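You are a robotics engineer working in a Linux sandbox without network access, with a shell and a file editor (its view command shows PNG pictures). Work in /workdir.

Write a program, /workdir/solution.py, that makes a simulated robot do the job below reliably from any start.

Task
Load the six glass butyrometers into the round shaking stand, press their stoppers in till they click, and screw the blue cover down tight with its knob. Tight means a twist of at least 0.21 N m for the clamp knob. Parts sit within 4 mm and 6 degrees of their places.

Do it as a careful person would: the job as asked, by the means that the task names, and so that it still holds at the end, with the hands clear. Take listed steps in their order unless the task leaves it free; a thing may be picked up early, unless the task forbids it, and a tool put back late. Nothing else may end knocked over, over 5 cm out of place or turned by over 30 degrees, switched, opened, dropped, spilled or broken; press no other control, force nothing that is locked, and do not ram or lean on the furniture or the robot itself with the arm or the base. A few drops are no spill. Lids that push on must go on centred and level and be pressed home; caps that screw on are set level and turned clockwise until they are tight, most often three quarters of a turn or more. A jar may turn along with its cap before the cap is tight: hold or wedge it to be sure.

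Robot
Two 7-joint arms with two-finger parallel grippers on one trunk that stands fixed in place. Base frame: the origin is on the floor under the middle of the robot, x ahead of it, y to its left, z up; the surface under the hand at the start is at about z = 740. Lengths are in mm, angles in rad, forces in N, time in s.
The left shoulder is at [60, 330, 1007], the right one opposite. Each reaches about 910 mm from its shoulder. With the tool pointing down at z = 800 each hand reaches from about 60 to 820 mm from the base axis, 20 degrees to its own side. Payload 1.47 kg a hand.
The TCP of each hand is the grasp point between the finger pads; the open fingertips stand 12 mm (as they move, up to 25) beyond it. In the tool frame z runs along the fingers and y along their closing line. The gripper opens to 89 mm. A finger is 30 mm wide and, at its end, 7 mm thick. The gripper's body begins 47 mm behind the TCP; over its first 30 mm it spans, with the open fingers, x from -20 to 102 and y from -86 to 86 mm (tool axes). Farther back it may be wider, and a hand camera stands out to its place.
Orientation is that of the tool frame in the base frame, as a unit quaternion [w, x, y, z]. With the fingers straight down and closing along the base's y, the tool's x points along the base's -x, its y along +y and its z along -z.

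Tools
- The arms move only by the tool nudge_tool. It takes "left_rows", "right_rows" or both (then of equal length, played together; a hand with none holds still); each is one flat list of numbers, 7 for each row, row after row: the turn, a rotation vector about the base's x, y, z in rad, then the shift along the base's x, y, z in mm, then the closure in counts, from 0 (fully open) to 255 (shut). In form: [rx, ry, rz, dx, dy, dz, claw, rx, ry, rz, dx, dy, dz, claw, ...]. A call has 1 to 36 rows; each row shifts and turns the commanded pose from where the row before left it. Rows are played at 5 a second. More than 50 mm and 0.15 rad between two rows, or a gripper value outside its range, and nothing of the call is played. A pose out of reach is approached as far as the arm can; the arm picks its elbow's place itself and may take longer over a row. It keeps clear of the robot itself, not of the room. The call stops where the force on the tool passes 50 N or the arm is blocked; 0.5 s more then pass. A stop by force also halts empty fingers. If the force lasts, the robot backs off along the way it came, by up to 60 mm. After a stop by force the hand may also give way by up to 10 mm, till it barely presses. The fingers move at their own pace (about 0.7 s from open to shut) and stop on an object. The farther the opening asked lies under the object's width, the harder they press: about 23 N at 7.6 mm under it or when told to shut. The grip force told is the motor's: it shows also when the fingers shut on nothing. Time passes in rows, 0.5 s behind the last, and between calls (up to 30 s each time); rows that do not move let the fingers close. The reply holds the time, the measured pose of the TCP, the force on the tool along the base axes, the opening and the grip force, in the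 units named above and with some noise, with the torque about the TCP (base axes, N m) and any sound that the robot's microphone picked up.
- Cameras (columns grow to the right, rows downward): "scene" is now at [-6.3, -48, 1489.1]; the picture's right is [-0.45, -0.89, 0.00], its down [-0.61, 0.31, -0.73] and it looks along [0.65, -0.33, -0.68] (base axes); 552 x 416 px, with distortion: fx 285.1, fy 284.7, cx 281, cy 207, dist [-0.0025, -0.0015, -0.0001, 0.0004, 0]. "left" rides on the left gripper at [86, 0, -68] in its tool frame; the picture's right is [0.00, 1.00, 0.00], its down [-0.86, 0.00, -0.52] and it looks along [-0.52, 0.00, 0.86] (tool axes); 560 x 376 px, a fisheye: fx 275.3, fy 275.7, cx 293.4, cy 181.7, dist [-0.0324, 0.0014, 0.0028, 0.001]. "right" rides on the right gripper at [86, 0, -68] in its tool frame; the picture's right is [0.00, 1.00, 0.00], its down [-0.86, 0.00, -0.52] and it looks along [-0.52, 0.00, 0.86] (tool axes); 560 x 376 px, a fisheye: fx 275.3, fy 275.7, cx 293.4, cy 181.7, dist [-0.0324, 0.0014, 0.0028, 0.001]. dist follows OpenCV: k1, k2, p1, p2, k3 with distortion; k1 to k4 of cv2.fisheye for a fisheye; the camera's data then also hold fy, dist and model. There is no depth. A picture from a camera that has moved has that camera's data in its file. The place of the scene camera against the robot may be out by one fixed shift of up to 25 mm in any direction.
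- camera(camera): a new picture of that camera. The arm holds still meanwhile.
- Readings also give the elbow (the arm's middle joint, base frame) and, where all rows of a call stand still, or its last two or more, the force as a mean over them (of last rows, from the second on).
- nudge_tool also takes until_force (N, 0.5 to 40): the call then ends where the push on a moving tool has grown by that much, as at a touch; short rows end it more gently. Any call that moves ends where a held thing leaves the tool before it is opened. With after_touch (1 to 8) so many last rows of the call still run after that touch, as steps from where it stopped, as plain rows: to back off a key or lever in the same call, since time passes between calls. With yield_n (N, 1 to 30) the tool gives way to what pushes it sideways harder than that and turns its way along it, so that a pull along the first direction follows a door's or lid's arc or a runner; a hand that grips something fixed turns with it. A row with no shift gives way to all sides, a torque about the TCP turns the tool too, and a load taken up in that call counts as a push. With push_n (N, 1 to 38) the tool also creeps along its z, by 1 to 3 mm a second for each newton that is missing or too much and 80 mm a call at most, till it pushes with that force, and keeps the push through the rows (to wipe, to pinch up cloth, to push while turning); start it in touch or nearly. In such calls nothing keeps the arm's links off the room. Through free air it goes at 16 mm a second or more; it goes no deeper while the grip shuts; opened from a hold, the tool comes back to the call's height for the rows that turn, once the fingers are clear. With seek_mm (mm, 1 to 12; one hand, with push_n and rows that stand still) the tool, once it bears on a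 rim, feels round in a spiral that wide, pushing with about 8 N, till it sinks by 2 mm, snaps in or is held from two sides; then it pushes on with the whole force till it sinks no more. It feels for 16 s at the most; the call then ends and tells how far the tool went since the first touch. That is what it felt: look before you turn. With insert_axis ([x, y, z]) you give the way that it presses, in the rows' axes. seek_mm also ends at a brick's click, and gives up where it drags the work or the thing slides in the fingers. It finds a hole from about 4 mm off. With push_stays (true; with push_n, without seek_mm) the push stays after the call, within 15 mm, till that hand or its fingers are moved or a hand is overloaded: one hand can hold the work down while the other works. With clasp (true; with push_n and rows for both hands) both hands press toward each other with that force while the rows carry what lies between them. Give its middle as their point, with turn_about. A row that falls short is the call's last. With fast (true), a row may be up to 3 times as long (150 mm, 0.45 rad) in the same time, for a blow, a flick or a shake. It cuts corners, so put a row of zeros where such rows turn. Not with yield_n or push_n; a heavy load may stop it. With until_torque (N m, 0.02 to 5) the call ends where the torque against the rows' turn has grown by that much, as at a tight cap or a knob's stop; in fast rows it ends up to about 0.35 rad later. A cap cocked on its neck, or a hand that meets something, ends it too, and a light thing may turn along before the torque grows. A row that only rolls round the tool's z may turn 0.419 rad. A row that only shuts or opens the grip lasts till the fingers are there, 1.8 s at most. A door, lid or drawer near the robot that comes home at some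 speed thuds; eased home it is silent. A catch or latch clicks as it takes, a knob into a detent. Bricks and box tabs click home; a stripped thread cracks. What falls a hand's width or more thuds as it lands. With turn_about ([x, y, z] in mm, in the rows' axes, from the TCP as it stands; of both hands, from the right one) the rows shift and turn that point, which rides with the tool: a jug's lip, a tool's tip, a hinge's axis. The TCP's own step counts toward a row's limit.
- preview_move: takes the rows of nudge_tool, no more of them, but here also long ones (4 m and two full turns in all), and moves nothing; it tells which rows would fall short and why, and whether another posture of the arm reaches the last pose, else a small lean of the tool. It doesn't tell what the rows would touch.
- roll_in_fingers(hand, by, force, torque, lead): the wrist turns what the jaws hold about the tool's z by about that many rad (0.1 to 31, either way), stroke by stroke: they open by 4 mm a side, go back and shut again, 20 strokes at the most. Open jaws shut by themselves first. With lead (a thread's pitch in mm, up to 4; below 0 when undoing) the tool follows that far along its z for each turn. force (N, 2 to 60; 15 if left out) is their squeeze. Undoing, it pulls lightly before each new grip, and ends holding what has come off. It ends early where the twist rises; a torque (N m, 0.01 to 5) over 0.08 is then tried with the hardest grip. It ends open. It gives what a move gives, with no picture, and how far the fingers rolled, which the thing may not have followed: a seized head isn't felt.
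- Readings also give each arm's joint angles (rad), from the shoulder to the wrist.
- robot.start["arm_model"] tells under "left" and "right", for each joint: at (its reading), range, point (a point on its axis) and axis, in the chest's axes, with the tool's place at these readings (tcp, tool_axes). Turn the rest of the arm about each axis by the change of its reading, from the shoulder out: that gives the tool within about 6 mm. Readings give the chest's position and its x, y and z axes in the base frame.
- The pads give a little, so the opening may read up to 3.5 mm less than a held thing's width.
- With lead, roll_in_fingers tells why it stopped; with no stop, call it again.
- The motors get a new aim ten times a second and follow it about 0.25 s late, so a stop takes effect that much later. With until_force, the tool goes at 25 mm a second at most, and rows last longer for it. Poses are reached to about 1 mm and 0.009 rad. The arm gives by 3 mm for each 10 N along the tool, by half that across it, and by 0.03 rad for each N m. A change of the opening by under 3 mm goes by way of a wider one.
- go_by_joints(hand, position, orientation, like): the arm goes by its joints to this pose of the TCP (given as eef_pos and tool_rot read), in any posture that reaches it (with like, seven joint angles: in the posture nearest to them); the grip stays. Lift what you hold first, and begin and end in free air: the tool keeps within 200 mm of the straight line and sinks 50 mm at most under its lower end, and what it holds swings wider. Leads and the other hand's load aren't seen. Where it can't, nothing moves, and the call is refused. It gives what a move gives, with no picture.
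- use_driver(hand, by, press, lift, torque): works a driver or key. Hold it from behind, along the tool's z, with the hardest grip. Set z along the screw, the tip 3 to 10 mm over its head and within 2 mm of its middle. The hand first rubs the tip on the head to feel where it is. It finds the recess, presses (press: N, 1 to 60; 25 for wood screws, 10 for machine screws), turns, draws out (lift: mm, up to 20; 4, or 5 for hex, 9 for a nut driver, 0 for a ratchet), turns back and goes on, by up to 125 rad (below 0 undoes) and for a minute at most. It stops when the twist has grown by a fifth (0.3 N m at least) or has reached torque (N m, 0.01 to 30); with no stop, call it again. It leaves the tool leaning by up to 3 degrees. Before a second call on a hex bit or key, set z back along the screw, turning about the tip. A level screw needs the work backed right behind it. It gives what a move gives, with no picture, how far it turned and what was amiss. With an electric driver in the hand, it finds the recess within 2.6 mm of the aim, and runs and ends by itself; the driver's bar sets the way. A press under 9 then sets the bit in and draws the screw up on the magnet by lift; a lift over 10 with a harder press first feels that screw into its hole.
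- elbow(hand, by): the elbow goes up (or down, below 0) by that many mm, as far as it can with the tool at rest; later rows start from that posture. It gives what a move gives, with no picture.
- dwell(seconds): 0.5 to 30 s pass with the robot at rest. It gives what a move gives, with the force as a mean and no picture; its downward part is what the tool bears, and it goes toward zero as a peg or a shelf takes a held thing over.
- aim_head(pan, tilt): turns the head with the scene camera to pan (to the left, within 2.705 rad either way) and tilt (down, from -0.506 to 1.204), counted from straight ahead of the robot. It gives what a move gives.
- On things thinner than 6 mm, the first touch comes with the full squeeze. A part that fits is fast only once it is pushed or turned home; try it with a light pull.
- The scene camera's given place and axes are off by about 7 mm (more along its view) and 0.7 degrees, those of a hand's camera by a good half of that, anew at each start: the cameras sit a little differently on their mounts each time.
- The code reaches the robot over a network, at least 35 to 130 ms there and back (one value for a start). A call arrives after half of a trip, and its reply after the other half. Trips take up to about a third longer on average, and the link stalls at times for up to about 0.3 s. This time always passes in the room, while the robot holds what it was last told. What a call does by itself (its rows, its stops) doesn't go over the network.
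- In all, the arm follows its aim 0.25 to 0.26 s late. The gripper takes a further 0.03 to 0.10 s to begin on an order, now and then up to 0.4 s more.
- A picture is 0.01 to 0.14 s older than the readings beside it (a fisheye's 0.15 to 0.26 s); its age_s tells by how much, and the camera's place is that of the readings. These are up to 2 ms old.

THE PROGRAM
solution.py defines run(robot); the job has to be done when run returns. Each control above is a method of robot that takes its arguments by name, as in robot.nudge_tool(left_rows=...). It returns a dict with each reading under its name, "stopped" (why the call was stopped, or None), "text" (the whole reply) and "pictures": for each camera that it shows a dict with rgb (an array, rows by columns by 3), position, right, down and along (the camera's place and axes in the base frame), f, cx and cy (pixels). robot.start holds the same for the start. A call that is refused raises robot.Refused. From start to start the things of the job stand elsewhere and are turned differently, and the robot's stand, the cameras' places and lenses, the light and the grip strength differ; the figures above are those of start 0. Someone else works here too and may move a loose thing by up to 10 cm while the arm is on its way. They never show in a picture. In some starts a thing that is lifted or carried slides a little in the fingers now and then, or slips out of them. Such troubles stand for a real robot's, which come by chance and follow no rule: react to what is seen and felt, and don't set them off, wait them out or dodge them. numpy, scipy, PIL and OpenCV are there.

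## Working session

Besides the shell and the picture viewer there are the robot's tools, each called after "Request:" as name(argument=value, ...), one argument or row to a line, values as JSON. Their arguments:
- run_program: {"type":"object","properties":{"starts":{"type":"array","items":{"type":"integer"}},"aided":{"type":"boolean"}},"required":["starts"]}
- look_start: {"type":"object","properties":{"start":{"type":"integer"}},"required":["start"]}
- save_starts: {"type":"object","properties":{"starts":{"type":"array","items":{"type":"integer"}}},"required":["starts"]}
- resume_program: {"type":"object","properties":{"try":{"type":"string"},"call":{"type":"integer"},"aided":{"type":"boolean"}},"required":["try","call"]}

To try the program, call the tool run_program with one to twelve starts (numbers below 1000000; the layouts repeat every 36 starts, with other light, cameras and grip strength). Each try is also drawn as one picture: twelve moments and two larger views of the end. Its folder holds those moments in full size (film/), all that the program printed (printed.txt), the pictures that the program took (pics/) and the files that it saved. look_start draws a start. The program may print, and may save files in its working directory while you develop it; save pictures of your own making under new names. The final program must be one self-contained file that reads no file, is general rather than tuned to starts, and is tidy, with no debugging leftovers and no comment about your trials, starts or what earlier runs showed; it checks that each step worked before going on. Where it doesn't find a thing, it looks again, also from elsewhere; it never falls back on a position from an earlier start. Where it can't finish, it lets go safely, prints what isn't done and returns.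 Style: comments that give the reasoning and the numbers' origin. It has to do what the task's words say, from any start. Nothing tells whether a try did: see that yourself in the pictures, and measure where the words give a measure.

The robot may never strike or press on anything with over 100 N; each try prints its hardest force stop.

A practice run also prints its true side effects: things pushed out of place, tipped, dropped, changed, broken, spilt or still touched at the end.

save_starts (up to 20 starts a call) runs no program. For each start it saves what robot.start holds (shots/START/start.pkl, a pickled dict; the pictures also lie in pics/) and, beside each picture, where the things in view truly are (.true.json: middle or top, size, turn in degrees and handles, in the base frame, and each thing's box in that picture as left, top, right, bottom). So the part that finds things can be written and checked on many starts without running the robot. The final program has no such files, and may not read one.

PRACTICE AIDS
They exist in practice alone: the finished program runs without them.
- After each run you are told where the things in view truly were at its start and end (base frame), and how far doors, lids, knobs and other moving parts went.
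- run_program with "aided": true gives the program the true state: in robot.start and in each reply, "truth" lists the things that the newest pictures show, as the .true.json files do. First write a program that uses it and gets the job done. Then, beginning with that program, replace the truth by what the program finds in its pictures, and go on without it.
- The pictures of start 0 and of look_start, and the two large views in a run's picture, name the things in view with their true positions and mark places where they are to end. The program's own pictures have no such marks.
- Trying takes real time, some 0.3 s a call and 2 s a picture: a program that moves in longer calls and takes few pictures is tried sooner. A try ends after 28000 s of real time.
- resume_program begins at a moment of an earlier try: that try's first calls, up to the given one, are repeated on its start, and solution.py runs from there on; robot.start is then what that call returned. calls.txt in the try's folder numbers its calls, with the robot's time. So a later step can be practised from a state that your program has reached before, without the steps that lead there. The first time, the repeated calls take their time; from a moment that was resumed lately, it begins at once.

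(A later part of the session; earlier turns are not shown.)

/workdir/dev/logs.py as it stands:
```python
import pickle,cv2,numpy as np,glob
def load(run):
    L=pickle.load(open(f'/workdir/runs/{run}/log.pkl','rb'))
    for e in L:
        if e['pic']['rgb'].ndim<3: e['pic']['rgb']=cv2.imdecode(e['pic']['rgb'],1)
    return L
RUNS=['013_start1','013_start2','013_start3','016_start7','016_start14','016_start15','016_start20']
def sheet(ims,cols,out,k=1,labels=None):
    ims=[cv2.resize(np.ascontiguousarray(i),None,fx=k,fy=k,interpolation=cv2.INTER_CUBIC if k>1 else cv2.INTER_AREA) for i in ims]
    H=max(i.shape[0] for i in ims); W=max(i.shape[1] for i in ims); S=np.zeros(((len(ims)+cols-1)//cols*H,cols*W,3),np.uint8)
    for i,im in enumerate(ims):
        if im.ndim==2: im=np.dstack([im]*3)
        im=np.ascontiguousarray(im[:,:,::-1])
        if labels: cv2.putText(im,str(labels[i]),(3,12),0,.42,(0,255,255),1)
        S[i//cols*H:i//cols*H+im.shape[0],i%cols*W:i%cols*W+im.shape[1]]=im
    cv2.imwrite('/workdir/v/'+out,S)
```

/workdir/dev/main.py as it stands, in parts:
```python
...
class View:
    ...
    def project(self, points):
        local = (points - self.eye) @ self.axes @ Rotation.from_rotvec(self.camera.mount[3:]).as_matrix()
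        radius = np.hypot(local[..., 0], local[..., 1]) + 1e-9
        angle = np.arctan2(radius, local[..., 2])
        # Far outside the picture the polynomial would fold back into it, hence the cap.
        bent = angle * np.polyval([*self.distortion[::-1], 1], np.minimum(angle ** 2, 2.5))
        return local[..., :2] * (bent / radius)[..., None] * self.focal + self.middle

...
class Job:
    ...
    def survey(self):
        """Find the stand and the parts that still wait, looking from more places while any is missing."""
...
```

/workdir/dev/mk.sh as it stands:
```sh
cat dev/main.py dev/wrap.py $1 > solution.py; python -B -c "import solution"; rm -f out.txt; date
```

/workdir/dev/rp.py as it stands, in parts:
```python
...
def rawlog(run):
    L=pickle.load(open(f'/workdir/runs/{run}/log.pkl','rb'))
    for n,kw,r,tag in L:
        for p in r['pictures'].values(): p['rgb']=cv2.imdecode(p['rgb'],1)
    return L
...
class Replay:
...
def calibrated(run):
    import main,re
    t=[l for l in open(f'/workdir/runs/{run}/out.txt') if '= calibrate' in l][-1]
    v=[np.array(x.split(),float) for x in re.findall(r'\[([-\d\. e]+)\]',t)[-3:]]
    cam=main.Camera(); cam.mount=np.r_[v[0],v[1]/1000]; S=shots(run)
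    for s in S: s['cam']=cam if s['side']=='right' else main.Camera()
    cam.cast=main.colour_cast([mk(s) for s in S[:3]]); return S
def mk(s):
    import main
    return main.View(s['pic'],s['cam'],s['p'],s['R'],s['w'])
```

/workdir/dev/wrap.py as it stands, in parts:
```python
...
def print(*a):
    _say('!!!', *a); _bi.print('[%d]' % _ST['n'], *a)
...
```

```bash
cd /workdir && sh dev/mk.sh && cd dev && cat > u3.py <<'E'
from rp import *; import main, time
for run in ('020_start10','020_start23'):
    L=rawlog(run); r=Replay(L); J=main.Job(r); t=time.time()
    try: J.survey()
    except AssertionError as e: print('diverged',e)
    print(run,J.calibrated,J.hand.camera.mount,J.stand,{k.name:len(v) for k,v in J.loose.items()},time.time()-t)
E
python u3.py; grep -h '= calibrate' ../runs/020_start10/out.txt ../runs/020_start23/out.txt
```

```text
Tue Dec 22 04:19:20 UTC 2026
020_start10 True [ 0.48 -1.17  2.56 -0.01  0.   -0.  ] [ 649.39 -379.1    -0.43] {'butyrometer': 6, 'stopper': 6, 'cover': 1, 'knob': 1} 6.994157552719116
020_start23 True [-1.51  2.79  1.53 -0.    0.   -0.01] [ 658.39 -372.57   -0.37] {'butyrometer': 6, 'stopper': 6, 'cover': 1, 'knob': 1} 7.549025535583496
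[33 49]    = calibrate [9] stand [ 649.4 -379.1] -24.5 TRUE [650.0, -379.0] -145.0 [ 0.5 -1.2  2.6] [-8.7  2.1 -3.5] [0.  1.2 0. ]
[32 43]    = calibrate [9] stand [ 658.4 -372.6] -21.3 TRUE [659.0, -373.0] -141.0 [-1.5  2.8  1.5] [-3.8  3.1 -6.4] [0.  0.5 0. ]
```

Request:
run_program(
  starts=[26,27,29,30,31,32,33,34,35,2,3,4],
  aided=true,
)

```text
start 26: the program ran to its end; ended at 738 s after 471 calls; force stops 0; side effects: none; picture: runs/024_start26/film.png
truly, at the start (base frame, mm): shaking stand middle [655.0, -426.0, 865.0], turned -139.0 degrees; butyrometer middle [502.0, -446.0, 841.0], turned -135.0 degrees; butyrometer middle [442.0, -506.0, 841.0], turned -135.0 degrees; butyrometer middle [555.0, -499.0, 841.0], turned -135.0 degrees; butyrometer middle [495.0, -559.0, 841.0], turned -135.0 degrees; butyrometer middle [608.0, -552.0, 841.0], turned -135.0 degrees; butyrometer middle [548.0, -612.0, 841.0], turned -135.0 degrees; stand cover middle [829.0, -336.0, 755.0], turned -135.0 degrees; rubber stopper middle [646.0, -172.0, 759.0], turned -135.0 degrees; rubber stopper middle [688.0, -130.0, 759.0], turned -135.0 degrees; rubber stopper middle [682.0, -209.0, 759.0], turned -135.0 degrees; rubber stopper middle [725.0, -166.0, 759.0], turned -135.0 degrees; rubber stopper middle [719.0, -246.0, 759.0], turned -135.0 degrees; rubber stopper middle [762.0, -203.0, 759.0], turned -135.0 degrees; clamp knob middle [857.0, -210.0, 751.0], turned -125.0 degrees
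truly, at the end (base frame, mm): shaking stand middle [655.0, -426.0, 865.0], turned -139.0 degrees; butyrometer middle [645.0, -375.0, 841.0], turned -135.0 degrees; butyrometer middle [617.0, -460.0, 841.0], turned -135.0 degrees; butyrometer middle [695.0, -392.0, 841.0], turned -85.0 degrees; butyrometer middle [704.0, -443.0, 841.0], turned -132.0 degrees; butyrometer middle [606.0, -408.0, 841.0], turned -85.0 degrees; stand cover middle [655.0, -426.0, 960.0], turned -78.0 degrees; rubber stopper middle [645.0, -375.0, 937.0], turned -135.0 degrees; rubber stopper middle [606.0, -409.0, 937.0], turned 165.0 degrees; rubber stopper middle [694.0, -391.0, 937.0], turned -56.0 degrees; rubber stopper middle [617.0, -460.0, 937.0], turned -135.0 degrees; rubber stopper middle [704.0, -443.0, 937.0], turned -149.0 degrees; clamp knob middle [655.0, -426.0, 987.0], turned -89.0 degrees
[367] Trouble: stopped in row 6 (right hand): the held thing left the tool; the commanded pose is now the measured one
[471] Done: six butyrometers loaded and stoppered, the cover on and its knob tight.

start 27: the program ran to its end; ended at 755 s after 474 calls; force stops 0; side effects: none; picture: runs/024_start27/film.png
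truly, at the start (base frame, mm): shaking stand middle [675.0, -413.0, 865.0], turned -161.0 degrees; butyrometer middle [502.0, -446.0, 841.0], turned -135.0 degrees; butyrometer middle [442.0, -506.0, 841.0], turned -135.0 degrees; butyrometer middle [555.0, -499.0, 841.0], turned -135.0 degrees; butyrometer middle [495.0, -559.0, 841.0], turned -135.0 degrees; butyrometer middle [608.0, -552.0, 841.0], turned -135.0 degrees; butyrometer middle [548.0, -612.0, 841.0], turned -135.0 degrees; stand cover middle [847.0, -293.0, 755.0], turned -122.0 degrees; rubber stopper middle [646.0, -172.0, 759.0], turned -135.0 degrees; rubber stopper middle [688.0, -130.0, 759.0], turned -135.0 degrees; rubber stopper middle [682.0, -209.0, 759.0], turned -135.0 degrees; rubber stopper middle [725.0, -166.0, 759.0], turned -135.0 degrees; rubber stopper middle [719.0, -246.0, 759.0], turned -135.0 degrees; rubber stopper middle [762.0, -203.0, 759.0], turned -135.0 degrees; clamp knob middle [769.0, -74.0, 751.0], turned -123.0 degrees
truly, at the end (base frame, mm): shaking stand middle [675.0, -413.0, 865.0], turned -161.0 degrees; butyrometer middle [625.0, -430.0, 841.0], turned -155.0 degrees; butyrometer middle [635.0, -379.0, 841.0], turned -105.0 degrees; butyrometer middle [685.0, -363.0, 841.0], turned -165.0 degrees; butyrometer middle [665.0, -464.0, 841.0], turned -95.0 degrees; stand cover middle [676.0, -413.0, 960.0], turned -101.0 degrees; rubber stopper middle [665.0, -464.0, 937.0], turned -95.0 degrees; rubber stopper middle [625.0, -430.0, 937.0], turned -155.0 degrees; rubber stopper middle [714.0, -447.0, 937.0], turned -175.0 degrees; rubber stopper middle [635.0, -379.0, 937.0], turned -125.0 degrees; rubber stopper middle [725.0, -396.0, 937.0], turned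 -125.0 degrees; rubber stopper middle [685.0, -363.0, 937.0], turned 170.0 degrees; clamp knob middle [675.0, -413.0, 987.0], turned -108.0 degrees
[474] Done: six butyrometers loaded and stoppered, the cover on and its knob tight.

start 29: the program ran to its end; ended at 703 s after 442 calls; force stops 0; side effects: none; picture: runs/024_start29/film.png
truly, at the start (base frame, mm): shaking stand middle [650.0, -370.0, 865.0], turned -149.0 degrees; butyrometer middle [502.0, -446.0, 841.0], turned -135.0 degrees; butyrometer middle [442.0, -506.0, 841.0], turned -135.0 degrees; butyrometer middle [555.0, -499.0, 841.0], turned -135.0 degrees; butyrometer middle [495.0, -559.0, 841.0], turned -135.0 degrees; butyrometer middle [608.0, -552.0, 841.0], turned -135.0 degrees; butyrometer middle [548.0, -612.0, 841.0], turned -135.0 degrees; stand cover middle [848.0, -290.0, 755.0], turned -125.0 degrees; rubber stopper middle [646.0, -172.0, 759.0], turned -135.0 degrees; rubber stopper middle [688.0, -130.0, 759.0], turned -135.0 degrees; rubber stopper middle [682.0, -209.0, 759.0], turned -135.0 degrees; rubber stopper middle [725.0, -166.0, 759.0], turned -135.0 degrees; rubber stopper middle [719.0, -246.0, 759.0], turned -135.0 degrees; rubber stopper middle [762.0, -203.0, 759.0], turned -135.0 degrees; clamp knob middle [813.0, -148.0, 751.0], turned -142.0 degrees
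truly, at the end (base frame, mm): shaking stand middle [650.0, -370.0, 865.0], turned -149.0 degrees; butyrometer middle [648.0, -319.0, 841.0], turned -147.0 degrees; butyrometer middle [652.0, -422.0, 841.0], turned -75.0 degrees; butyrometer middle [694.0, -344.0, 841.0], turned -95.0 degrees; butyrometer middle [604.0, -345.0, 841.0], turned -95.0 degrees; butyrometer middle [696.0, -396.0, 841.0], turned -143.0 degrees; butyrometer middle [606.0, -398.0, 841.0], turned -145.0 degrees; stand cover middle [650.0, -370.0, 960.0], turned -89.0 degrees; rubber stopper middle [652.0, -422.0, 937.0], turned -66.0 degrees; rubber stopper middle [604.0, -345.0, 937.0], turned -85.0 degrees; rubber stopper middle [694.0, -344.0, 937.0], turned -56.0 degrees; rubber stopper middle [606.0, -398.0, 937.0], turned -126.0 degrees; rubber stopper middle [696.0, -396.0, 937.0], turned -96.0 degrees; rubber stopper middle [648.0, -318.0, 937.0], turned -145.0 degrees; clamp knob middle [650.0, -370.0, 987.0], turned -100.0 degrees
[402] Trouble: the knob is not where it was
[442] Done: six butyrometers loaded and stoppered, the cover on and its knob tight.

start 30: the program ran to its end; ended at 682 s after 405 calls; force stops 0; side effects: none; picture: runs/024_start30/film.png
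truly, at the start (base frame, mm): shaking stand middle [660.0, -394.0, 865.0], turned -153.0 degrees; butyrometer middle [502.0, -446.0, 841.0], turned -135.0 degrees; butyrometer middle [442.0, -506.0, 841.0], turned -135.0 degrees; butyrometer middle [555.0, -499.0, 841.0], turned -135.0 degrees; butyrometer middle [495.0, -559.0, 841.0], turned -135.0 degrees; butyrometer middle [608.0, -552.0, 841.0], turned -135.0 degrees; butyrometer middle [548.0, -612.0, 841.0], turned -135.0 degrees; stand cover middle [883.0, -273.0, 755.0], turned -129.0 degrees; rubber stopper middle [646.0, -172.0, 759.0], turned -135.0 degrees; rubber stopper middle [688.0, -130.0, 759.0], turned -135.0 degrees; rubber stopper middle [682.0, -209.0, 759.0], turned -135.0 degrees; rubber stopper middle [725.0, -166.0, 759.0], turned -135.0 degrees; rubber stopper middle [719.0, -246.0, 759.0], turned -135.0 degrees; rubber stopper middle [762.0, -203.0, 759.0], turned -135.0 degrees; clamp knob middle [798.0, -141.0, 751.0], turned -132.0 degrees
truly, at the end (base frame, mm): shaking stand middle [659.0, -394.0, 865.0], turned -153.0 degrees; butyrometer middle [703.0, -423.0, 841.0], turned -154.0 degrees; butyrometer middle [613.0, -418.0, 841.0], turned -145.0 degrees; butyrometer middle [706.0, -370.0, 841.0], turned -105.0 degrees; butyrometer middle [615.0, -366.0, 841.0], turned -91.0 degrees; butyrometer middle [662.0, -342.0, 841.0], turned -155.0 degrees; butyrometer middle [657.0, -447.0, 841.0], turned -85.0 degrees; stand cover middle [660.0, -394.0, 960.0], turned -93.0 degrees; rubber stopper middle [662.0, -343.0, 937.0], turned -175.0 degrees; rubber stopper middle [615.0, -366.0, 937.0], turned -125.0 degrees; rubber stopper middle [706.0, -370.0, 937.0], turned -65.0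 degrees; rubber stopper middle [613.0, -418.0, 937.0], turned -125.0 degrees; rubber stopper middle [703.0, -423.0, 937.0], turned -134.0 degrees; rubber stopper middle [657.0, -446.0, 937.0], turned -65.0 degrees; clamp knob middle [659.0, -394.0, 987.0], turned -152.0 degrees
[405] Done: six butyrometers loaded and stoppered, the cover on and its knob tight.

start 31: the program ran to its end; ended at 706 s after 430 calls; force stops 0; side effects: none; picture: runs/024_start31/film.png
truly, at the start (base frame, mm): shaking stand middle [652.0, -401.0, 865.0], turned -157.0 degrees; butyrometer middle [502.0, -446.0, 841.0], turned -135.0 degrees; butyrometer middle [442.0, -506.0, 841.0], turned -135.0 degrees; butyrometer middle [555.0, -499.0, 841.0], turned -135.0 degrees; butyrometer middle [495.0, -559.0, 841.0], turned -135.0 degrees; butyrometer middle [608.0, -552.0, 841.0], turned -135.0 degrees; butyrometer middle [548.0, -612.0, 841.0], turned -135.0 degrees; stand cover middle [816.0, -295.0, 755.0], turned -136.0 degrees; rubber stopper middle [646.0, -172.0, 759.0], turned -135.0 degrees; rubber stopper middle [688.0, -130.0, 759.0], turned -135.0 degrees; rubber stopper middle [682.0, -209.0, 759.0], turned -135.0 degrees; rubber stopper middle [725.0, -166.0, 759.0], turned -135.0 degrees; rubber stopper middle [719.0, -246.0, 759.0], turned -135.0 degrees; rubber stopper middle [762.0, -203.0, 759.0], turned -135.0 degrees; clamp knob middle [734.0, -73.0, 751.0], turned -148.0 degrees
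truly, at the end (base frame, mm): shaking stand middle [652.0, -401.0, 865.0], turned -157.0 degrees; butyrometer middle [659.0, -349.0, 841.0], turned -155.0 degrees; butyrometer middle [645.0, -453.0, 841.0], turned -84.0 degrees; butyrometer middle [700.0, -381.0, 841.0], turned -105.0 degrees; butyrometer middle [611.0, -370.0, 841.0], turned -95.0 degrees; butyrometer middle [694.0, -432.0, 841.0], turned -154.0 degrees; butyrometer middle [604.0, -421.0, 841.0], turned -156.0 degrees; stand cover middle [652.0, -401.0, 960.0], turned -96.0 degrees; rubber stopper middle [645.0, -453.0, 937.0], turned -85.0 degrees; rubber stopper middle [604.0, -421.0, 937.0], turned -155.0 degrees; rubber stopper middle [694.0, -432.0, 937.0], turned -175.0 degrees; rubber stopper middle [611.0, -370.0, 937.0], turned -115.0 degrees; rubber stopper middle [700.0, -381.0, 937.0], turned -125.0 degrees; rubber stopper middle [659.0, -349.0, 937.0], turned -155.0 degrees; clamp knob middle [652.0, -401.0, 987.0], turned -135.0 degrees
[430] Done: six butyrometers loaded and stoppered, the cover on and its knob tight.

start 32: the program ran to its end; ended at 749 s after 439 calls; force stops 0; side effects: none; picture: runs/024_start32/film.png
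truly, at the start (base frame, mm): shaking stand middle [673.0, -396.0, 865.0], turned -160.0 degrees; butyrometer middle [502.0, -446.0, 841.0], turned -135.0 degrees; butyrometer middle [442.0, -506.0, 841.0], turned -135.0 degrees; butyrometer middle [555.0, -499.0, 841.0], turned -135.0 degrees; butyrometer middle [495.0, -559.0, 841.0], turned -135.0 degrees; butyrometer middle [608.0, -552.0, 841.0], turned -135.0 degrees; butyrometer middle [548.0, -612.0, 841.0], turned -135.0 degrees; stand cover middle [859.0, -284.0, 755.0], turned -131.0 degrees; rubber stopper middle [646.0, -172.0, 759.0], turned -135.0 degrees; rubber stopper middle [688.0, -130.0, 759.0], turned -135.0 degrees; rubber stopper middle [682.0, -209.0, 759.0], turned -135.0 degrees; rubber stopper middle [725.0, -166.0, 759.0], turned -135.0 degrees; rubber stopper middle [719.0, -246.0, 759.0], turned -135.0 degrees; rubber stopper middle [762.0, -203.0, 759.0], turned -135.0 degrees; clamp knob middle [777.0, -136.0, 751.0], turned -141.0 degrees
truly, at the end (base frame, mm): shaking stand middle [673.0, -396.0, 865.0], turned -160.0 degrees; butyrometer middle [623.0, -414.0, 841.0], turned -153.0 degrees; butyrometer middle [721.0, -378.0, 841.0], turned -112.0 degrees; butyrometer middle [633.0, -364.0, 841.0], turned -104.0 degrees; butyrometer middle [682.0, -344.0, 841.0], turned -165.0 degrees; butyrometer middle [664.0, -447.0, 841.0], turned -83.0 degrees; stand cover middle [673.0, -396.0, 960.0], turned -100.0 degrees; rubber stopper middle [664.0, -447.0, 937.0], turned -95.0 degrees; rubber stopper middle [623.0, -414.0, 937.0], turned -155.0 degrees; rubber stopper middle [713.0, -429.0, 937.0], turned -176.0 degrees; rubber stopper middle [633.0, -364.0, 937.0], turned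 -125.0 degrees; rubber stopper middle [721.0, -378.0, 937.0], turned -114.0 degrees; rubber stopper middle [682.0, -344.0, 937.0], turned -155.0 degrees; clamp knob middle [673.0, -396.0, 987.0], turned -141.0 degrees
[89] Trouble: stopped in row 3 (right hand): the held thing left the tool; the commanded pose is now the measured one
[189] Trouble: the butyrometer is not in the fingers
[439] Done: six butyrometers loaded and stoppered, the cover on and its knob tight.

start 33: the program ran to its end; ended at 724 s after 444 calls; force stops 0; side effects: none; picture: runs/024_start33/film.png
truly, at the start (base frame, mm): shaking stand middle [649.0, -385.0, 865.0], turned -103.0 degrees; butyrometer middle [502.0, -446.0, 841.0], turned -135.0 degrees; butyrometer middle [442.0, -506.0, 841.0], turned -135.0 degrees; butyrometer middle [555.0, -499.0, 841.0], turned -135.0 degrees; butyrometer middle [495.0, -559.0, 841.0], turned -135.0 degrees; butyrometer middle [608.0, -552.0, 841.0], turned -135.0 degrees; butyrometer middle [548.0, -612.0, 841.0], turned -135.0 degrees; stand cover middle [850.0, -308.0, 755.0], turned -134.0 degrees; rubber stopper middle [646.0, -172.0, 759.0], turned -135.0 degrees; rubber stopper middle [688.0, -130.0, 759.0], turned -135.0 degrees; rubber stopper middle [682.0, -209.0, 759.0], turned -135.0 degrees; rubber stopper middle [725.0, -166.0, 759.0], turned -135.0 degrees; rubber stopper middle [719.0, -246.0, 759.0], turned -135.0 degrees; rubber stopper middle [762.0, -203.0, 759.0], turned -135.0 degrees; clamp knob middle [818.0, -110.0, 751.0], turned -127.0 degrees
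truly, at the end (base frame, mm): shaking stand middle [649.0, -385.0, 865.0], turned -103.0 degrees; butyrometer middle [699.0, -369.0, 841.0], turned -114.0 degrees; butyrometer middle [599.0, -399.0, 841.0], turned -157.0 degrees; butyrometer middle [661.0, -333.0, 841.0], turned -65.0 degrees; butyrometer middle [611.0, -348.0, 841.0], turned -105.0 degrees; butyrometer middle [638.0, -435.0, 841.0], turned -95.0 degrees; stand cover middle [650.0, -385.0, 960.0], turned -103.0 degrees; rubber stopper middle [661.0, -333.0, 937.0], turned -165.0 degrees; rubber stopper middle [599.0, -399.0, 937.0], turned -155.0 degrees; rubber stopper middle [688.0, -420.0, 937.0], turned 175.0 degrees; rubber stopper middle [611.0, -348.0, 937.0], turned -125.0 degrees; rubber stopper middle [699.0, -369.0, 937.0], turned -104.0 degrees; rubber stopper middle [638.0, -435.0, 937.0], turned -95.0 degrees; clamp knob middle [649.0, -385.0, 987.0], turned -114.0 degrees
[444] Done: six butyrometers loaded and stoppered, the cover on and its knob tight.

start 34: the program ran to its end; ended at 702 s after 427 calls; force stops 0; side effects: none; picture: runs/024_start34/film.png
truly, at the start (base frame, mm): shaking stand middle [671.0, -410.0, 865.0], turned -125.0 degrees; butyrometer middle [502.0, -446.0, 841.0], turned -135.0 degrees; butyrometer middle [442.0, -506.0, 841.0], turned -135.0 degrees; butyrometer middle [555.0, -499.0, 841.0], turned -135.0 degrees; butyrometer middle [495.0, -559.0, 841.0], turned -135.0 degrees; butyrometer middle [608.0, -552.0, 841.0], turned -135.0 degrees; butyrometer middle [548.0, -612.0, 841.0], turned -135.0 degrees; stand cover middle [844.0, -296.0, 755.0], turned -127.0 degrees; rubber stopper middle [646.0, -172.0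, 759.0], turned -135.0 degrees; rubber stopper middle [688.0, -130.0, 759.0], turned -135.0 degrees; rubber stopper middle [682.0, -209.0, 759.0], turned -135.0 degrees; rubber stopper middle [725.0, -166.0, 759.0], turned -135.0 degrees; rubber stopper middle [719.0, -246.0, 759.0], turned -135.0 degrees; rubber stopper middle [762.0, -203.0, 759.0], turned -135.0 degrees; clamp knob middle [819.0, -115.0, 751.0], turned -130.0 degrees
truly, at the end (base frame, mm): shaking stand middle [671.0, -410.0, 865.0], turned -125.0 degrees; butyrometer middle [650.0, -362.0, 841.0], turned -125.0 degrees; butyrometer middle [642.0, -452.0, 841.0], turned -125.0 degrees; butyrometer middle [701.0, -367.0, 841.0], turned -85.0 degrees; butyrometer middle [693.0, -457.0, 841.0], turned -65.0 degrees; butyrometer middle [723.0, -414.0, 841.0], turned -125.0 degrees; butyrometer middle [620.0, -405.0, 841.0], turned -65.0 degrees; stand cover middle [672.0, -410.0, 960.0], turned -125.0 degrees; rubber stopper middle [642.0, -452.0, 937.0], turned -95.0 degrees; rubber stopper middle [620.0, -405.0, 937.0], turned -145.0 degrees; rubber stopper middle [693.0, -457.0, 937.0], turned 166.0 degrees; rubber stopper middle [650.0, -362.0, 937.0], turned -146.0 degrees; rubber stopper middle [723.0, -414.0, 937.0], turned -134.0 degrees; rubber stopper middle [701.0, -367.0, 937.0], turned 175.0 degrees; clamp knob middle [671.0, -410.0, 987.0], turned -100.0 degrees
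[427] Done: six butyrometers loaded and stoppered, the cover on and its knob tight.

start 35: the program ran to its end; ended at 769 s after 492 calls; force stops 0; side effects: none; picture: runs/024_start35/film.png
truly, at the start (base frame, mm): shaking stand middle [660.0, -414.0, 865.0], turned -151.0 degrees; butyrometer middle [502.0, -446.0, 841.0], turned -135.0 degrees; butyrometer middle [442.0, -506.0, 841.0], turned -135.0 degrees; butyrometer middle [555.0, -499.0, 841.0], turned -135.0 degrees; butyrometer middle [495.0, -559.0, 841.0], turned -135.0 degrees; butyrometer middle [608.0, -552.0, 841.0], turned -135.0 degrees; butyrometer middle [548.0, -612.0, 841.0], turned -135.0 degrees; stand cover middle [871.0, -259.0, 755.0], turned -137.0 degrees; rubber stopper middle [646.0, -172.0, 759.0], turned -135.0 degrees; rubber stopper middle [688.0, -130.0, 759.0], turned -135.0 degrees; rubber stopper middle [682.0, -209.0, 759.0], turned -135.0 degrees; rubber stopper middle [725.0, -166.0, 759.0], turned -135.0 degrees; rubber stopper middle [719.0, -246.0, 759.0], turned -135.0 degrees; rubber stopper middle [762.0, -203.0, 759.0], turned -135.0 degrees; clamp knob middle [764.0, -74.0, 751.0], turned -113.0 degrees
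truly, at the end (base frame, mm): shaking stand middle [660.0, -414.0, 865.0], turned -151.0 degrees; butyrometer middle [703.0, -440.0, 841.0], turned -144.0 degrees; butyrometer middle [614.0, -439.0, 841.0], turned -144.0 degrees; butyrometer middle [704.0, -389.0, 841.0], turned -101.0 degrees; butyrometer middle [614.0, -387.0, 841.0], turned -95.0 degrees; butyrometer middle [660.0, -362.0, 841.0], turned -155.0 degrees; butyrometer middle [659.0, -466.0, 841.0], turned -85.0 degrees; stand cover middle [659.0, -413.0, 960.0], turned -150.0 degrees; rubber stopper middle [660.0, -362.0, 937.0], turned -166.0 degrees; rubber stopper middle [614.0, -387.0, 937.0], turned -98.0 degrees; rubber stopper middle [705.0, -389.0, 937.0], turned -75.0 degrees; rubber stopper middle [614.0, -439.0, 937.0], turned -125.0 degrees; rubber stopper middle [703.0, -441.0, 937.0], turned -125.0 degrees; rubber stopper middle [659.0, -466.0, 937.0], turned -85.0 degrees; clamp knob middle [660.0, -414.0, 987.0], turned -93.0 degrees
[383] Trouble: stopped in row 3 (right hand): the held thing left the tool; the commanded pose is now the measured one
[492] Done: six butyrometers loaded and stoppered, the cover on and its knob tight.

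start 2: the program ran to its end; ended at 718 s after 450 calls; force stops 0; side effects: none; picture: runs/024_start2/film.png
truly, at the start (base frame, mm): shaking stand middle [662.0, -412.0, 865.0], turned -162.0 degrees; butyrometer middle [502.0, -446.0, 841.0], turned -135.0 degrees; butyrometer middle [442.0, -506.0, 841.0], turned -135.0 degrees; butyrometer middle [555.0, -499.0, 841.0], turned -135.0 degrees; butyrometer middle [495.0, -559.0, 841.0], turned -135.0 degrees; butyrometer middle [608.0, -552.0, 841.0], turned -135.0 degrees; butyrometer middle [548.0, -612.0, 841.0], turned -135.0 degrees; stand cover middle [891.0, -294.0, 755.0], turned -132.0 degrees; rubber stopper middle [646.0, -172.0, 759.0], turned -135.0 degrees; rubber stopper middle [688.0, -130.0, 759.0], turned -135.0 degrees; rubber stopper middle [682.0, -209.0, 759.0], turned -135.0 degrees; rubber stopper middle [725.0, -166.0, 759.0], turned -135.0 degrees; rubber stopper middle [719.0, -246.0, 759.0], turned -135.0 degrees; rubber stopper middle [762.0, -203.0, 759.0], turned -135.0 degrees; clamp knob middle [772.0, -104.0, 751.0], turned -114.0 degrees
truly, at the end (base frame, mm): shaking stand middle [662.0, -411.0, 865.0], turned -162.0 degrees; butyrometer middle [613.0, -428.0, 841.0], turned -155.0 degrees; butyrometer middle [712.0, -396.0, 841.0], turned -115.0 degrees; butyrometer middle [623.0, -376.0, 841.0], turned -105.0 degrees; butyrometer middle [672.0, -361.0, 841.0], turned -162.0 degrees; butyrometer middle [651.0, -462.0, 841.0], turned -93.0 degrees; stand cover middle [662.0, -411.0, 960.0], turned -103.0 degrees; rubber stopper middle [651.0, -462.0, 937.0], turned -110.0 degrees; rubber stopper middle [613.0, -428.0, 937.0], turned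 -156.0 degrees; rubber stopper middle [700.0, -446.0, 937.0], turned -175.0 degrees; rubber stopper middle [623.0, -376.0, 937.0], turned -138.0 degrees; rubber stopper middle [712.0, -396.0, 937.0], turned -135.0 degrees; rubber stopper middle [672.0, -361.0, 937.0], turned -164.0 degrees; clamp knob middle [662.0, -411.0, 987.0], turned -142.0 degrees
[147] Trouble: the butyrometer is not in the fingers
[387] Trouble: the cover doesn't lie as it should
[450] Done: six butyrometers loaded and stoppered, the cover on and its knob tight.

start 3: the program ran to its end; ended at 723 s after 430 calls; force stops 0; side effects: none; picture: runs/024_start3/film.png
truly, at the start (base frame, mm): shaking stand middle [675.0, -410.0, 865.0], turned -128.0 degrees; butyrometer middle [502.0, -446.0, 841.0], turned -135.0 degrees; butyrometer middle [442.0, -506.0, 841.0], turned -135.0 degrees; butyrometer middle [555.0, -499.0, 841.0], turned -135.0 degrees; butyrometer middle [495.0, -559.0, 841.0], turned -135.0 degrees; butyrometer middle [608.0, -552.0, 841.0], turned -135.0 degrees; butyrometer middle [548.0, -612.0, 841.0], turned -135.0 degrees; stand cover middle [856.0, -282.0, 755.0], turned -158.0 degrees; rubber stopper middle [646.0, -172.0, 759.0], turned -135.0 degrees; rubber stopper middle [688.0, -130.0, 759.0], turned -135.0 degrees; rubber stopper middle [682.0, -209.0, 759.0], turned -135.0 degrees; rubber stopper middle [725.0, -166.0, 759.0], turned -135.0 degrees; rubber stopper middle [719.0, -246.0, 759.0], turned -135.0 degrees; rubber stopper middle [762.0, -203.0, 759.0], turned -135.0 degrees; clamp knob middle [820.0, -113.0, 751.0], turned -148.0 degrees
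truly, at the end (base frame, mm): shaking stand middle [675.0, -410.0, 865.0], turned -128.0 degrees; butyrometer middle [655.0, -362.0, 841.0], turned -123.0 degrees; butyrometer middle [642.0, -451.0, 841.0], turned -125.0 degrees; butyrometer middle [707.0, -369.0, 841.0], turned -85.0 degrees; butyrometer middle [623.0, -402.0, 841.0], turned -65.0 degrees; stand cover middle [675.0, -410.0, 960.0], turned -128.0 degrees; rubber stopper middle [655.0, -362.0, 937.0], turned -145.0 degrees; rubber stopper middle [623.0, -402.0, 937.0], turned 175.0 degrees; rubber stopper middle [707.0, -369.0, 937.0], turned 160.0 degrees; rubber stopper middle [642.0, -451.0, 937.0], turned -116.0 degrees; rubber stopper middle [727.0, -417.0, 937.0], turned -146.0 degrees; rubber stopper middle [695.0, -457.0, 937.0], turned -145.0 degrees; clamp knob middle [675.0, -410.0, 987.0], turned -112.0 degrees
[430] Done: six butyrometers loaded and stoppered, the cover on and its knob tight.

start 4: the program ran to its end; ended at 721 s after 452 calls; force stops 0; side effects: none; picture: runs/024_start4/film.png
truly, at the start (base frame, mm): shaking stand middle [663.0, -368.0, 865.0], turned -120.0 degrees; butyrometer middle [502.0, -446.0, 841.0], turned -135.0 degrees; butyrometer middle [442.0, -506.0, 841.0], turned -135.0 degrees; butyrometer middle [555.0, -499.0, 841.0], turned -135.0 degrees; butyrometer middle [495.0, -559.0, 841.0], turned -135.0 degrees; butyrometer middle [608.0, -552.0, 841.0], turned -135.0 degrees; butyrometer middle [548.0, -612.0, 841.0], turned -135.0 degrees; stand cover middle [883.0, -273.0, 755.0], turned -129.0 degrees; rubber stopper middle [646.0, -172.0, 759.0], turned -135.0 degrees; rubber stopper middle [688.0, -130.0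, 759.0], turned -135.0 degrees; rubber stopper middle [682.0, -209.0, 759.0], turned -135.0 degrees; rubber stopper middle [725.0, -166.0, 759.0], turned -135.0 degrees; rubber stopper middle [719.0, -246.0, 759.0], turned -135.0 degrees; rubber stopper middle [762.0, -203.0, 759.0], turned -135.0 degrees; clamp knob middle [758.0, -71.0, 751.0], turned -165.0 degrees
truly, at the end (base frame, mm): shaking stand middle [663.0, -368.0, 865.0], turned -120.0 degrees; butyrometer middle [612.0, -369.0, 841.0], turned -174.0 degrees; butyrometer middle [689.0, -323.0, 841.0], turned -75.0 degrees; butyrometer middle [689.0, -414.0, 841.0], turned -175.0 degrees; butyrometer middle [636.0, -324.0, 841.0], turned -125.0 degrees; butyrometer middle [637.0, -413.0, 841.0], turned -115.0 degrees; stand cover middle [663.0, -368.0, 960.0], turned -121.0 degrees; rubber stopper middle [637.0, -413.0, 937.0], turned -115.0 degrees; rubber stopper middle [612.0, -369.0, 937.0], turned -175.0 degrees; rubber stopper middle [689.0, -414.0, 937.0], turned 175.0 degrees; rubber stopper middle [637.0, -324.0, 937.0], turned -135.0 degrees; rubber stopper middle [715.0, -369.0, 937.0], turned -95.0 degrees; rubber stopper middle [689.0, -323.0, 937.0], turned -175.0 degrees; clamp knob middle [663.0, -368.0, 987.0], turned -131.0 degrees
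[452] Done: six butyrometers loaded and stoppered, the cover on and its knob tight.
```

```bash
cd /workdir/dev && python ev.py 024; grep -n -B28 -A6 "doesn't lie" ../runs/024_start2/out.txt | cut -c1-220
```

```text
024_start2 Done
     [109 149]    = lower_tube 2.2
     [147 199]  !!! Trouble: the butyrometer is not in the fingers
     [387 487]  !!! Trouble: the cover doesn't lie as it should
024_start3 Done
     [111 161]    = lower_tube 2.9
024_start4 Done
     load [320 413] True w19.9 err [0.7 0.5 0.4] tilt 3
     load [439 558] False w31.7 err [-0.4  0.4 -0.5] tilt 0
024_start26 Done
     load [238 308] False w19.8 err [ 0.5 -1.2 -0.4] tilt 1
     [367 456]  !!! Trouble: stopped in row 6 (right hand): the held thing left the tool; the commanded pose is now
     load [457 574] False w31.5 err [-0.2 -1.2 -0.4] tilt 0
024_start27 Done
024_start29 Done
     MOVED clamp knob 398..399 /set_knob/pick [599.0, -200.0]->[573.0, -226.0] yaw -97->-93 hand [597.8, -202.0, 813.7]
     MOVED clamp knob 399..400 /set_knob/pick [573.0, -226.0]->[528.0, -270.0] yaw -93->-89 hand [599.5, -199.7, 816.6]
     [402 510]  !!! Trouble: the knob is not where it was
024_start30 Done
     [110 152]    = lower_tube 2.3
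     seek [394 516]  row 2: it sank and bears again, or is h [] F [0.1, -1.1, 1.0] z [658. ch: [-1.0, -0.3, -5.4]']
024_start31 Done
     seek [419 544]  row 2: it sank and bears again, or is h [] F [1.1, 0.0, 0.6] z [651.4 ch: [-1.2, -0.8, -5.4]']
024_start32 Done
     [89 137]  !!! Trouble: stopped in row 3 (right hand): the held thing left the tool; the commanded pose is now 
     [177 257]    = lower_tube 2.3
     [189 271]  !!! Trouble: the butyrometer is not in the fingers
     load [308 424] False w19.8 err [-0.4  0.  -0.5] tilt 0
024_start33 Done
     load [242 324] False w20.2 err [-1.6 -0.4 -0.5] tilt 0
     seek [383 499]  row 2: it sank and bears again, or is h [] F [-0.2, -1.0, 0.6] z [640 ch: [-0.4, 0.0, -28.5]']
     seek [433 561]  row 2: it sank and bears again, or is h [] F [0.7, -0.9, 0.7] z [648. ch: [-0.8, -0.2, -5.0]']
024_start34 Done
024_start35 Done
     [63 92]    = lower_tube 2.2
     seek [259 339]  row 2: it sank and bears again, or is h ['heard: snap'] F [-0.5, 0.1, ch: [-1.0, 0.5, -10.2]']
     [383 488]  !!! Trouble: stopped in row 3 (right hand): the held thing left the tool; the commanded pose is now
269-[370 465]      fit Fit([ 543.   -69.6 1192.5] 1.00 71)
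270-[370 465]    = measure_load True top [ 543.   -69.6 1192.5] w 31.4 TRUE [544.0, -71.0, 1177.0] [1162.0, 1193.0] tilt 0 yaw -102.0
271-[372 466]     fit Fit([ 545.2  -77.7 1166.3] 0.84 120)
272-[372 466]     pocket 18.25
273-[372 466]   check_stand view
274-[372 466]      fit Fit([ 661.5 -411.5    0.3] 0.74 216)
275-[372 466]   carry [ 661.5 -410.6    0.3] 1040.0 R(az-0,t55)
276-[374 470]    = carry None top [ 660.4 -411.6 1040.8] w 31.4
277-[376 471]   measure_load view
278-[376 471]      fit Fit([ 660.9 -411.4 1040.9] 0.96 71)
279-[376 471]    = measure_load True top [ 660.9 -411.4 1040.9] w 31.4 TRUE [662.0, -413.0, 1026.0] [1010.0, 1041.0] tilt 0 yaw -102.0
280-[376 471]   thread_on 1020.0 983.5 968.5
281-[378 472]    lower 968.5 1.5 7
282-[379 476]        > nudge_tool {'until_force': 7} | row 17: touch | [] F [-0.3, -1.2, -0.7] z [652.8, -411.2, 1010.9] 
283-[379 476]     = lower True top [ 661.6 -410.2 1004.2] w 31.4
284-[379 476]    lower 968.5 1.5 7
285-[380 478]        > nudge_tool {'until_force': 7} | row 3: touch | [] F [-0.8, -0.6, -2.1] z [652.7, -411.0, 1009.5] 
286-[380 478]     = lower True top [ 661.4 -410.  1002.8] w 31.4
287-[380 478]    lower 968.5 1.5 7
288-[381 483]        > nudge_tool {'until_force': 7} | row 23: touch | [] F [0.5, 0.4, -0.6] z [652.7, -411.3, 982.1] 
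289-[381 483]     = lower True top [ 661.5 -410.3  975.4] w 31.4
290-[381 483]    = thread_on None top [ 661.5 -410.3  975.4] w 31.4
291-[383 484]   measure_load view
292-[383 484]      fit Fit([ 661.  -410.3  975.7] 0.99 71)
293-[383 484]    = measure_load True top [ 661.  -410.3  975.7] w 31.4 TRUE [662.0, -411.0, 961.0] [945.0, 977.0] tilt 1 yaw -103.0
294-[385 486]   height_of cover 975.5
295-[387 487]      fit Fit([ 660.  -411.4  979.4] 0.62 61)
296-[387 487]    = height_of 979.4
297:[387 487]  !!! Trouble: the cover doesn't lie as it should
298-[387 487]  free_hand
299-[388 488]  survey
300-[398 497]   find_stand [3]
301-[398 497]    = find_stand [ 661.7 -409.9    0.3]
302-[398 497]   find_parts [3]
303-[398 497]    = find_parts {'butyrometer': [], 'stopper': [], 'cover': [], 'knob': [[772.0, -102.0]]}
```

```bash
cd /workdir/dev && for s in 26 35; do grep -B8 -A12 "Trouble" ../runs/024_start$s/out.txt | cut -c1-220; echo; done; grep -h "seek_mm" -B14 -A4 ../runs/024_start30/out.txt | cut -c1-200
```

```text
[357 444]      fit Fit([ 664.9 -477.9  950.3] 0.87 47)
[357 444]    = stopper_heights [951.1 951.  950.9 950.8 950.9 950.3] stand [ 654.4 -426.1] -18.9 TRUE [655.0, -426.0] -139.0
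[357 444]   pick cover [ 828.5 -335.9] R(az-50,t50)
[362 449]      fit Fit([ 827.9 -336.2] 0.90 68)
[362 449]      fit Fit([ 828.  -336.2] 0.90 67)
[366 454]    = pick None top [ 828.4 -335.6  795.1] w 31.7
[366 454]   carry [ 540.  -70. 1190.] 1190.0 R(az-0,t50) 1060.0
[367 456]       > nudge_tool {} | row 6: the held thing left the tool | [] F [-0.9, -0.1, 2.6] z [825.4, -330.6, 1033.3] 
[367 456]  !!! Trouble: stopped in row 6 (right hand): the held thing left the tool; the commanded pose is now the measured one
[367 456]  free_hand
[368 458]  survey
[380 471]   find_stand [3]
[380 471]    = find_stand [ 654.8 -426.3   -0.3]
[380 471]   find_parts [3]
[380 471]    = find_parts {'butyrometer': [], 'stopper': [], 'cover': [[827.0, -336.0]], 'knob': [[857.0, -210.0]]}
[380 471]   = survey None stand [ 654.8 -426.3] -18.8 TRUE [655.0, -426.0] -139.0
[380 471]  fit_cover
[380 471]   stopper_heights
[386 481]      fit Fit([ 654.6 -426.2   -0.3] 0.73 600)
[386 481]      fit Fit([ 703.4 -443.   950.4] 0.93 45)
[386 481]      fit Fit([ 694.2 -392.1  950.4] 0.91 44)

[369 471]      fit Fit([ 659.3 -465.4  950.8] 0.98 48)
[369 471]    = stopper_heights [950.9 950.9 950.8 951.1 951.  950.8] stand [ 660.1 -413.2] -31.0 TRUE [660.0, -414.0] -151.0
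[369 471]   pick cover [ 872.3 -258. ] R(az-30,t55)
[374 477]      fit Fit([ 871.5 -258.5] 0.91 66)
[374 477]      fit Fit([ 871.5 -258.6] 0.89 66)
[381 485]    = pick None top [ 871.9 -257.7  795.6] w 30.5
[381 485]   carry [ 540.  -70. 1190.] 1190.0 R(az-0,t55) 1060.0
[383 488]       > nudge_tool {} | row 3: the held thing left the tool | ['heard: thud'] F [-0.4, 3.4, 3.7] z [812.6, -220.8, 1085.8] 
[383 488]  !!! Trouble: stopped in row 3 (right hand): the held thing left the tool; the commanded pose is now the measured one
[383 488]  free_hand
[384 489]  survey
[394 500]   find_stand [3]
[394 500]    = find_stand [ 660.4 -413.2   -0.5]
[394 500]   find_parts [3]
[394 500]    = find_parts {'butyrometer': [], 'stopper': [], 'cover': [[875.0, -262.0]], 'knob': [[765.0, -73.0]]}
[394 500]   = survey None stand [ 660.4 -413.2] -31.0 TRUE [660.0, -414.0] -151.0
[394 500]  fit_cover
[394 500]   stopper_heights
[400 509]      fit Fit([ 660.2 -413.4   -0.5] 0.77 601)
[400 509]      fit Fit([ 704.6 -440.   950. ] 1.00 46)
[400 509]      fit Fit([ 705.4 -388.6  950.7] 0.93 44)

[380 498]      fit Fit([ 632.7 -249.6] 0.98 57)
[385 504]    = pick None top [ 633.1 -249.5  787.8] w 31.4
[385 504]   carry [ 659.8 -395.5    0.5] 1021.0 R(az10,t0) 1035.0
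[389 509]    = carry None top [ 659.9 -394.9 1020.8] w 31.4
[391 510]   follow_stand view
[391 510]      fit Fit([ 660.3 -395.2] 0.73 100)
[391 510]    = follow_stand None stand [ 660.3 -395.2] 26.7 TRUE [660.0, -394.0] -153.0
[391 510]   measure_load view
[391 510]      fit Fit([1020.2] 0.61 49)
[391 510]    = measure_load True top [ 659.  -395.9 1020.2] w 31.4 TRUE [660.0, -394.0, 1008.0] [997.0, 1020.0] tilt 1 yaw -133.0
[391 510]   thread_on 1013.0 1008.5 1000.0
[392 511]    lower 1000.0 1.5 7
[393 513]        > nudge_tool {'until_force': 7} | row 7: touch | [] F [-0.6, -0.1, 0.9] z [659.5, -393.9, 1018.8] 
[393 513]     = lower True top [ 660.3 -395.1 1011.2] w 31.4
[394 516]       > nudge_tool {'push_n': 9, 'seek_mm': 3, 'insert_axis': [0, 0, -1]} | row 2: it sank and bears again, or is held from two sides | [] F [0.1, -1.1, 1.0] z [658.8, -394.4, 1013.5] ["righ
[394 516]    lower 1000.0 1.5 7
[395 517]        > nudge_tool {'until_force': 7} | row 4: touch | [] F [-0.6, -1.0, -0.2] z [658.8, -394.4, 1013.5] 
[395 517]     = lower True top [ 659.6 -395.6 1005.9] w 31.4
[395 517]    = thread_on None top [ 659.6 -395.6 1005.9] w 31.4
```

```bash
cd /workdir/dev && cat logs.py | head -40; cat > s2.py <<'E'
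from rp import *; from main import *
S=calibrated('020_start16'); T=[s for s in S if s['i']>185][:9]
ims=[]
for s in T:
    v=mk(s); c=v.project(np.array([544,-619,880.])); x,y=c.astype(int); im=s['pic']['rgb']
    pad=cv2.copyMakeBorder(im,90,90,90,90,cv2.BORDER_CONSTANT); 
    if 0<=x<560 and 0<=y<376: ims.append(pad[y:y+180,x:x+180])
print(len(ims)); sheet(ims[:6],3,'a.png',3)
E
python s2.py
```

```text
import pickle,cv2,numpy as np,glob
def load(run):
    L=pickle.load(open(f'/workdir/runs/{run}/log.pkl','rb'))
    for e in L:
        if e['pic']['rgb'].ndim<3: e['pic']['rgb']=cv2.imdecode(e['pic']['rgb'],1)
    return L
RUNS=['013_start1','013_start2','013_start3','016_start7','016_start14','016_start15','016_start20']
def sheet(ims,cols,out,k=1,labels=None):
    ims=[cv2.resize(np.ascontiguousarray(i),None,fx=k,fy=k,interpolation=cv2.INTER_CUBIC if k>1 else cv2.INTER_AREA) for i in ims]
    H=max(i.shape[0] for i in ims); W=max(i.shape[1] for i in ims); S=np.zeros(((len(ims)+cols-1)//cols*H,cols*W,3),np.uint8)
    for i,im in enumerate(ims):
        if im.ndim==2: im=np.dstack([im]*3)
        im=np.ascontiguousarray(im[:,:,::-1])
        if labels: cv2.putText(im,str(labels[i]),(3,12),0,.42,(0,255,255),1)
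        S[i//cols*H:i//cols*H+im.shape[0],i%cols*W:i%cols*W+im.shape[1]]=im
    cv2.imwrite('/workdir/v/'+out,S)
8
```

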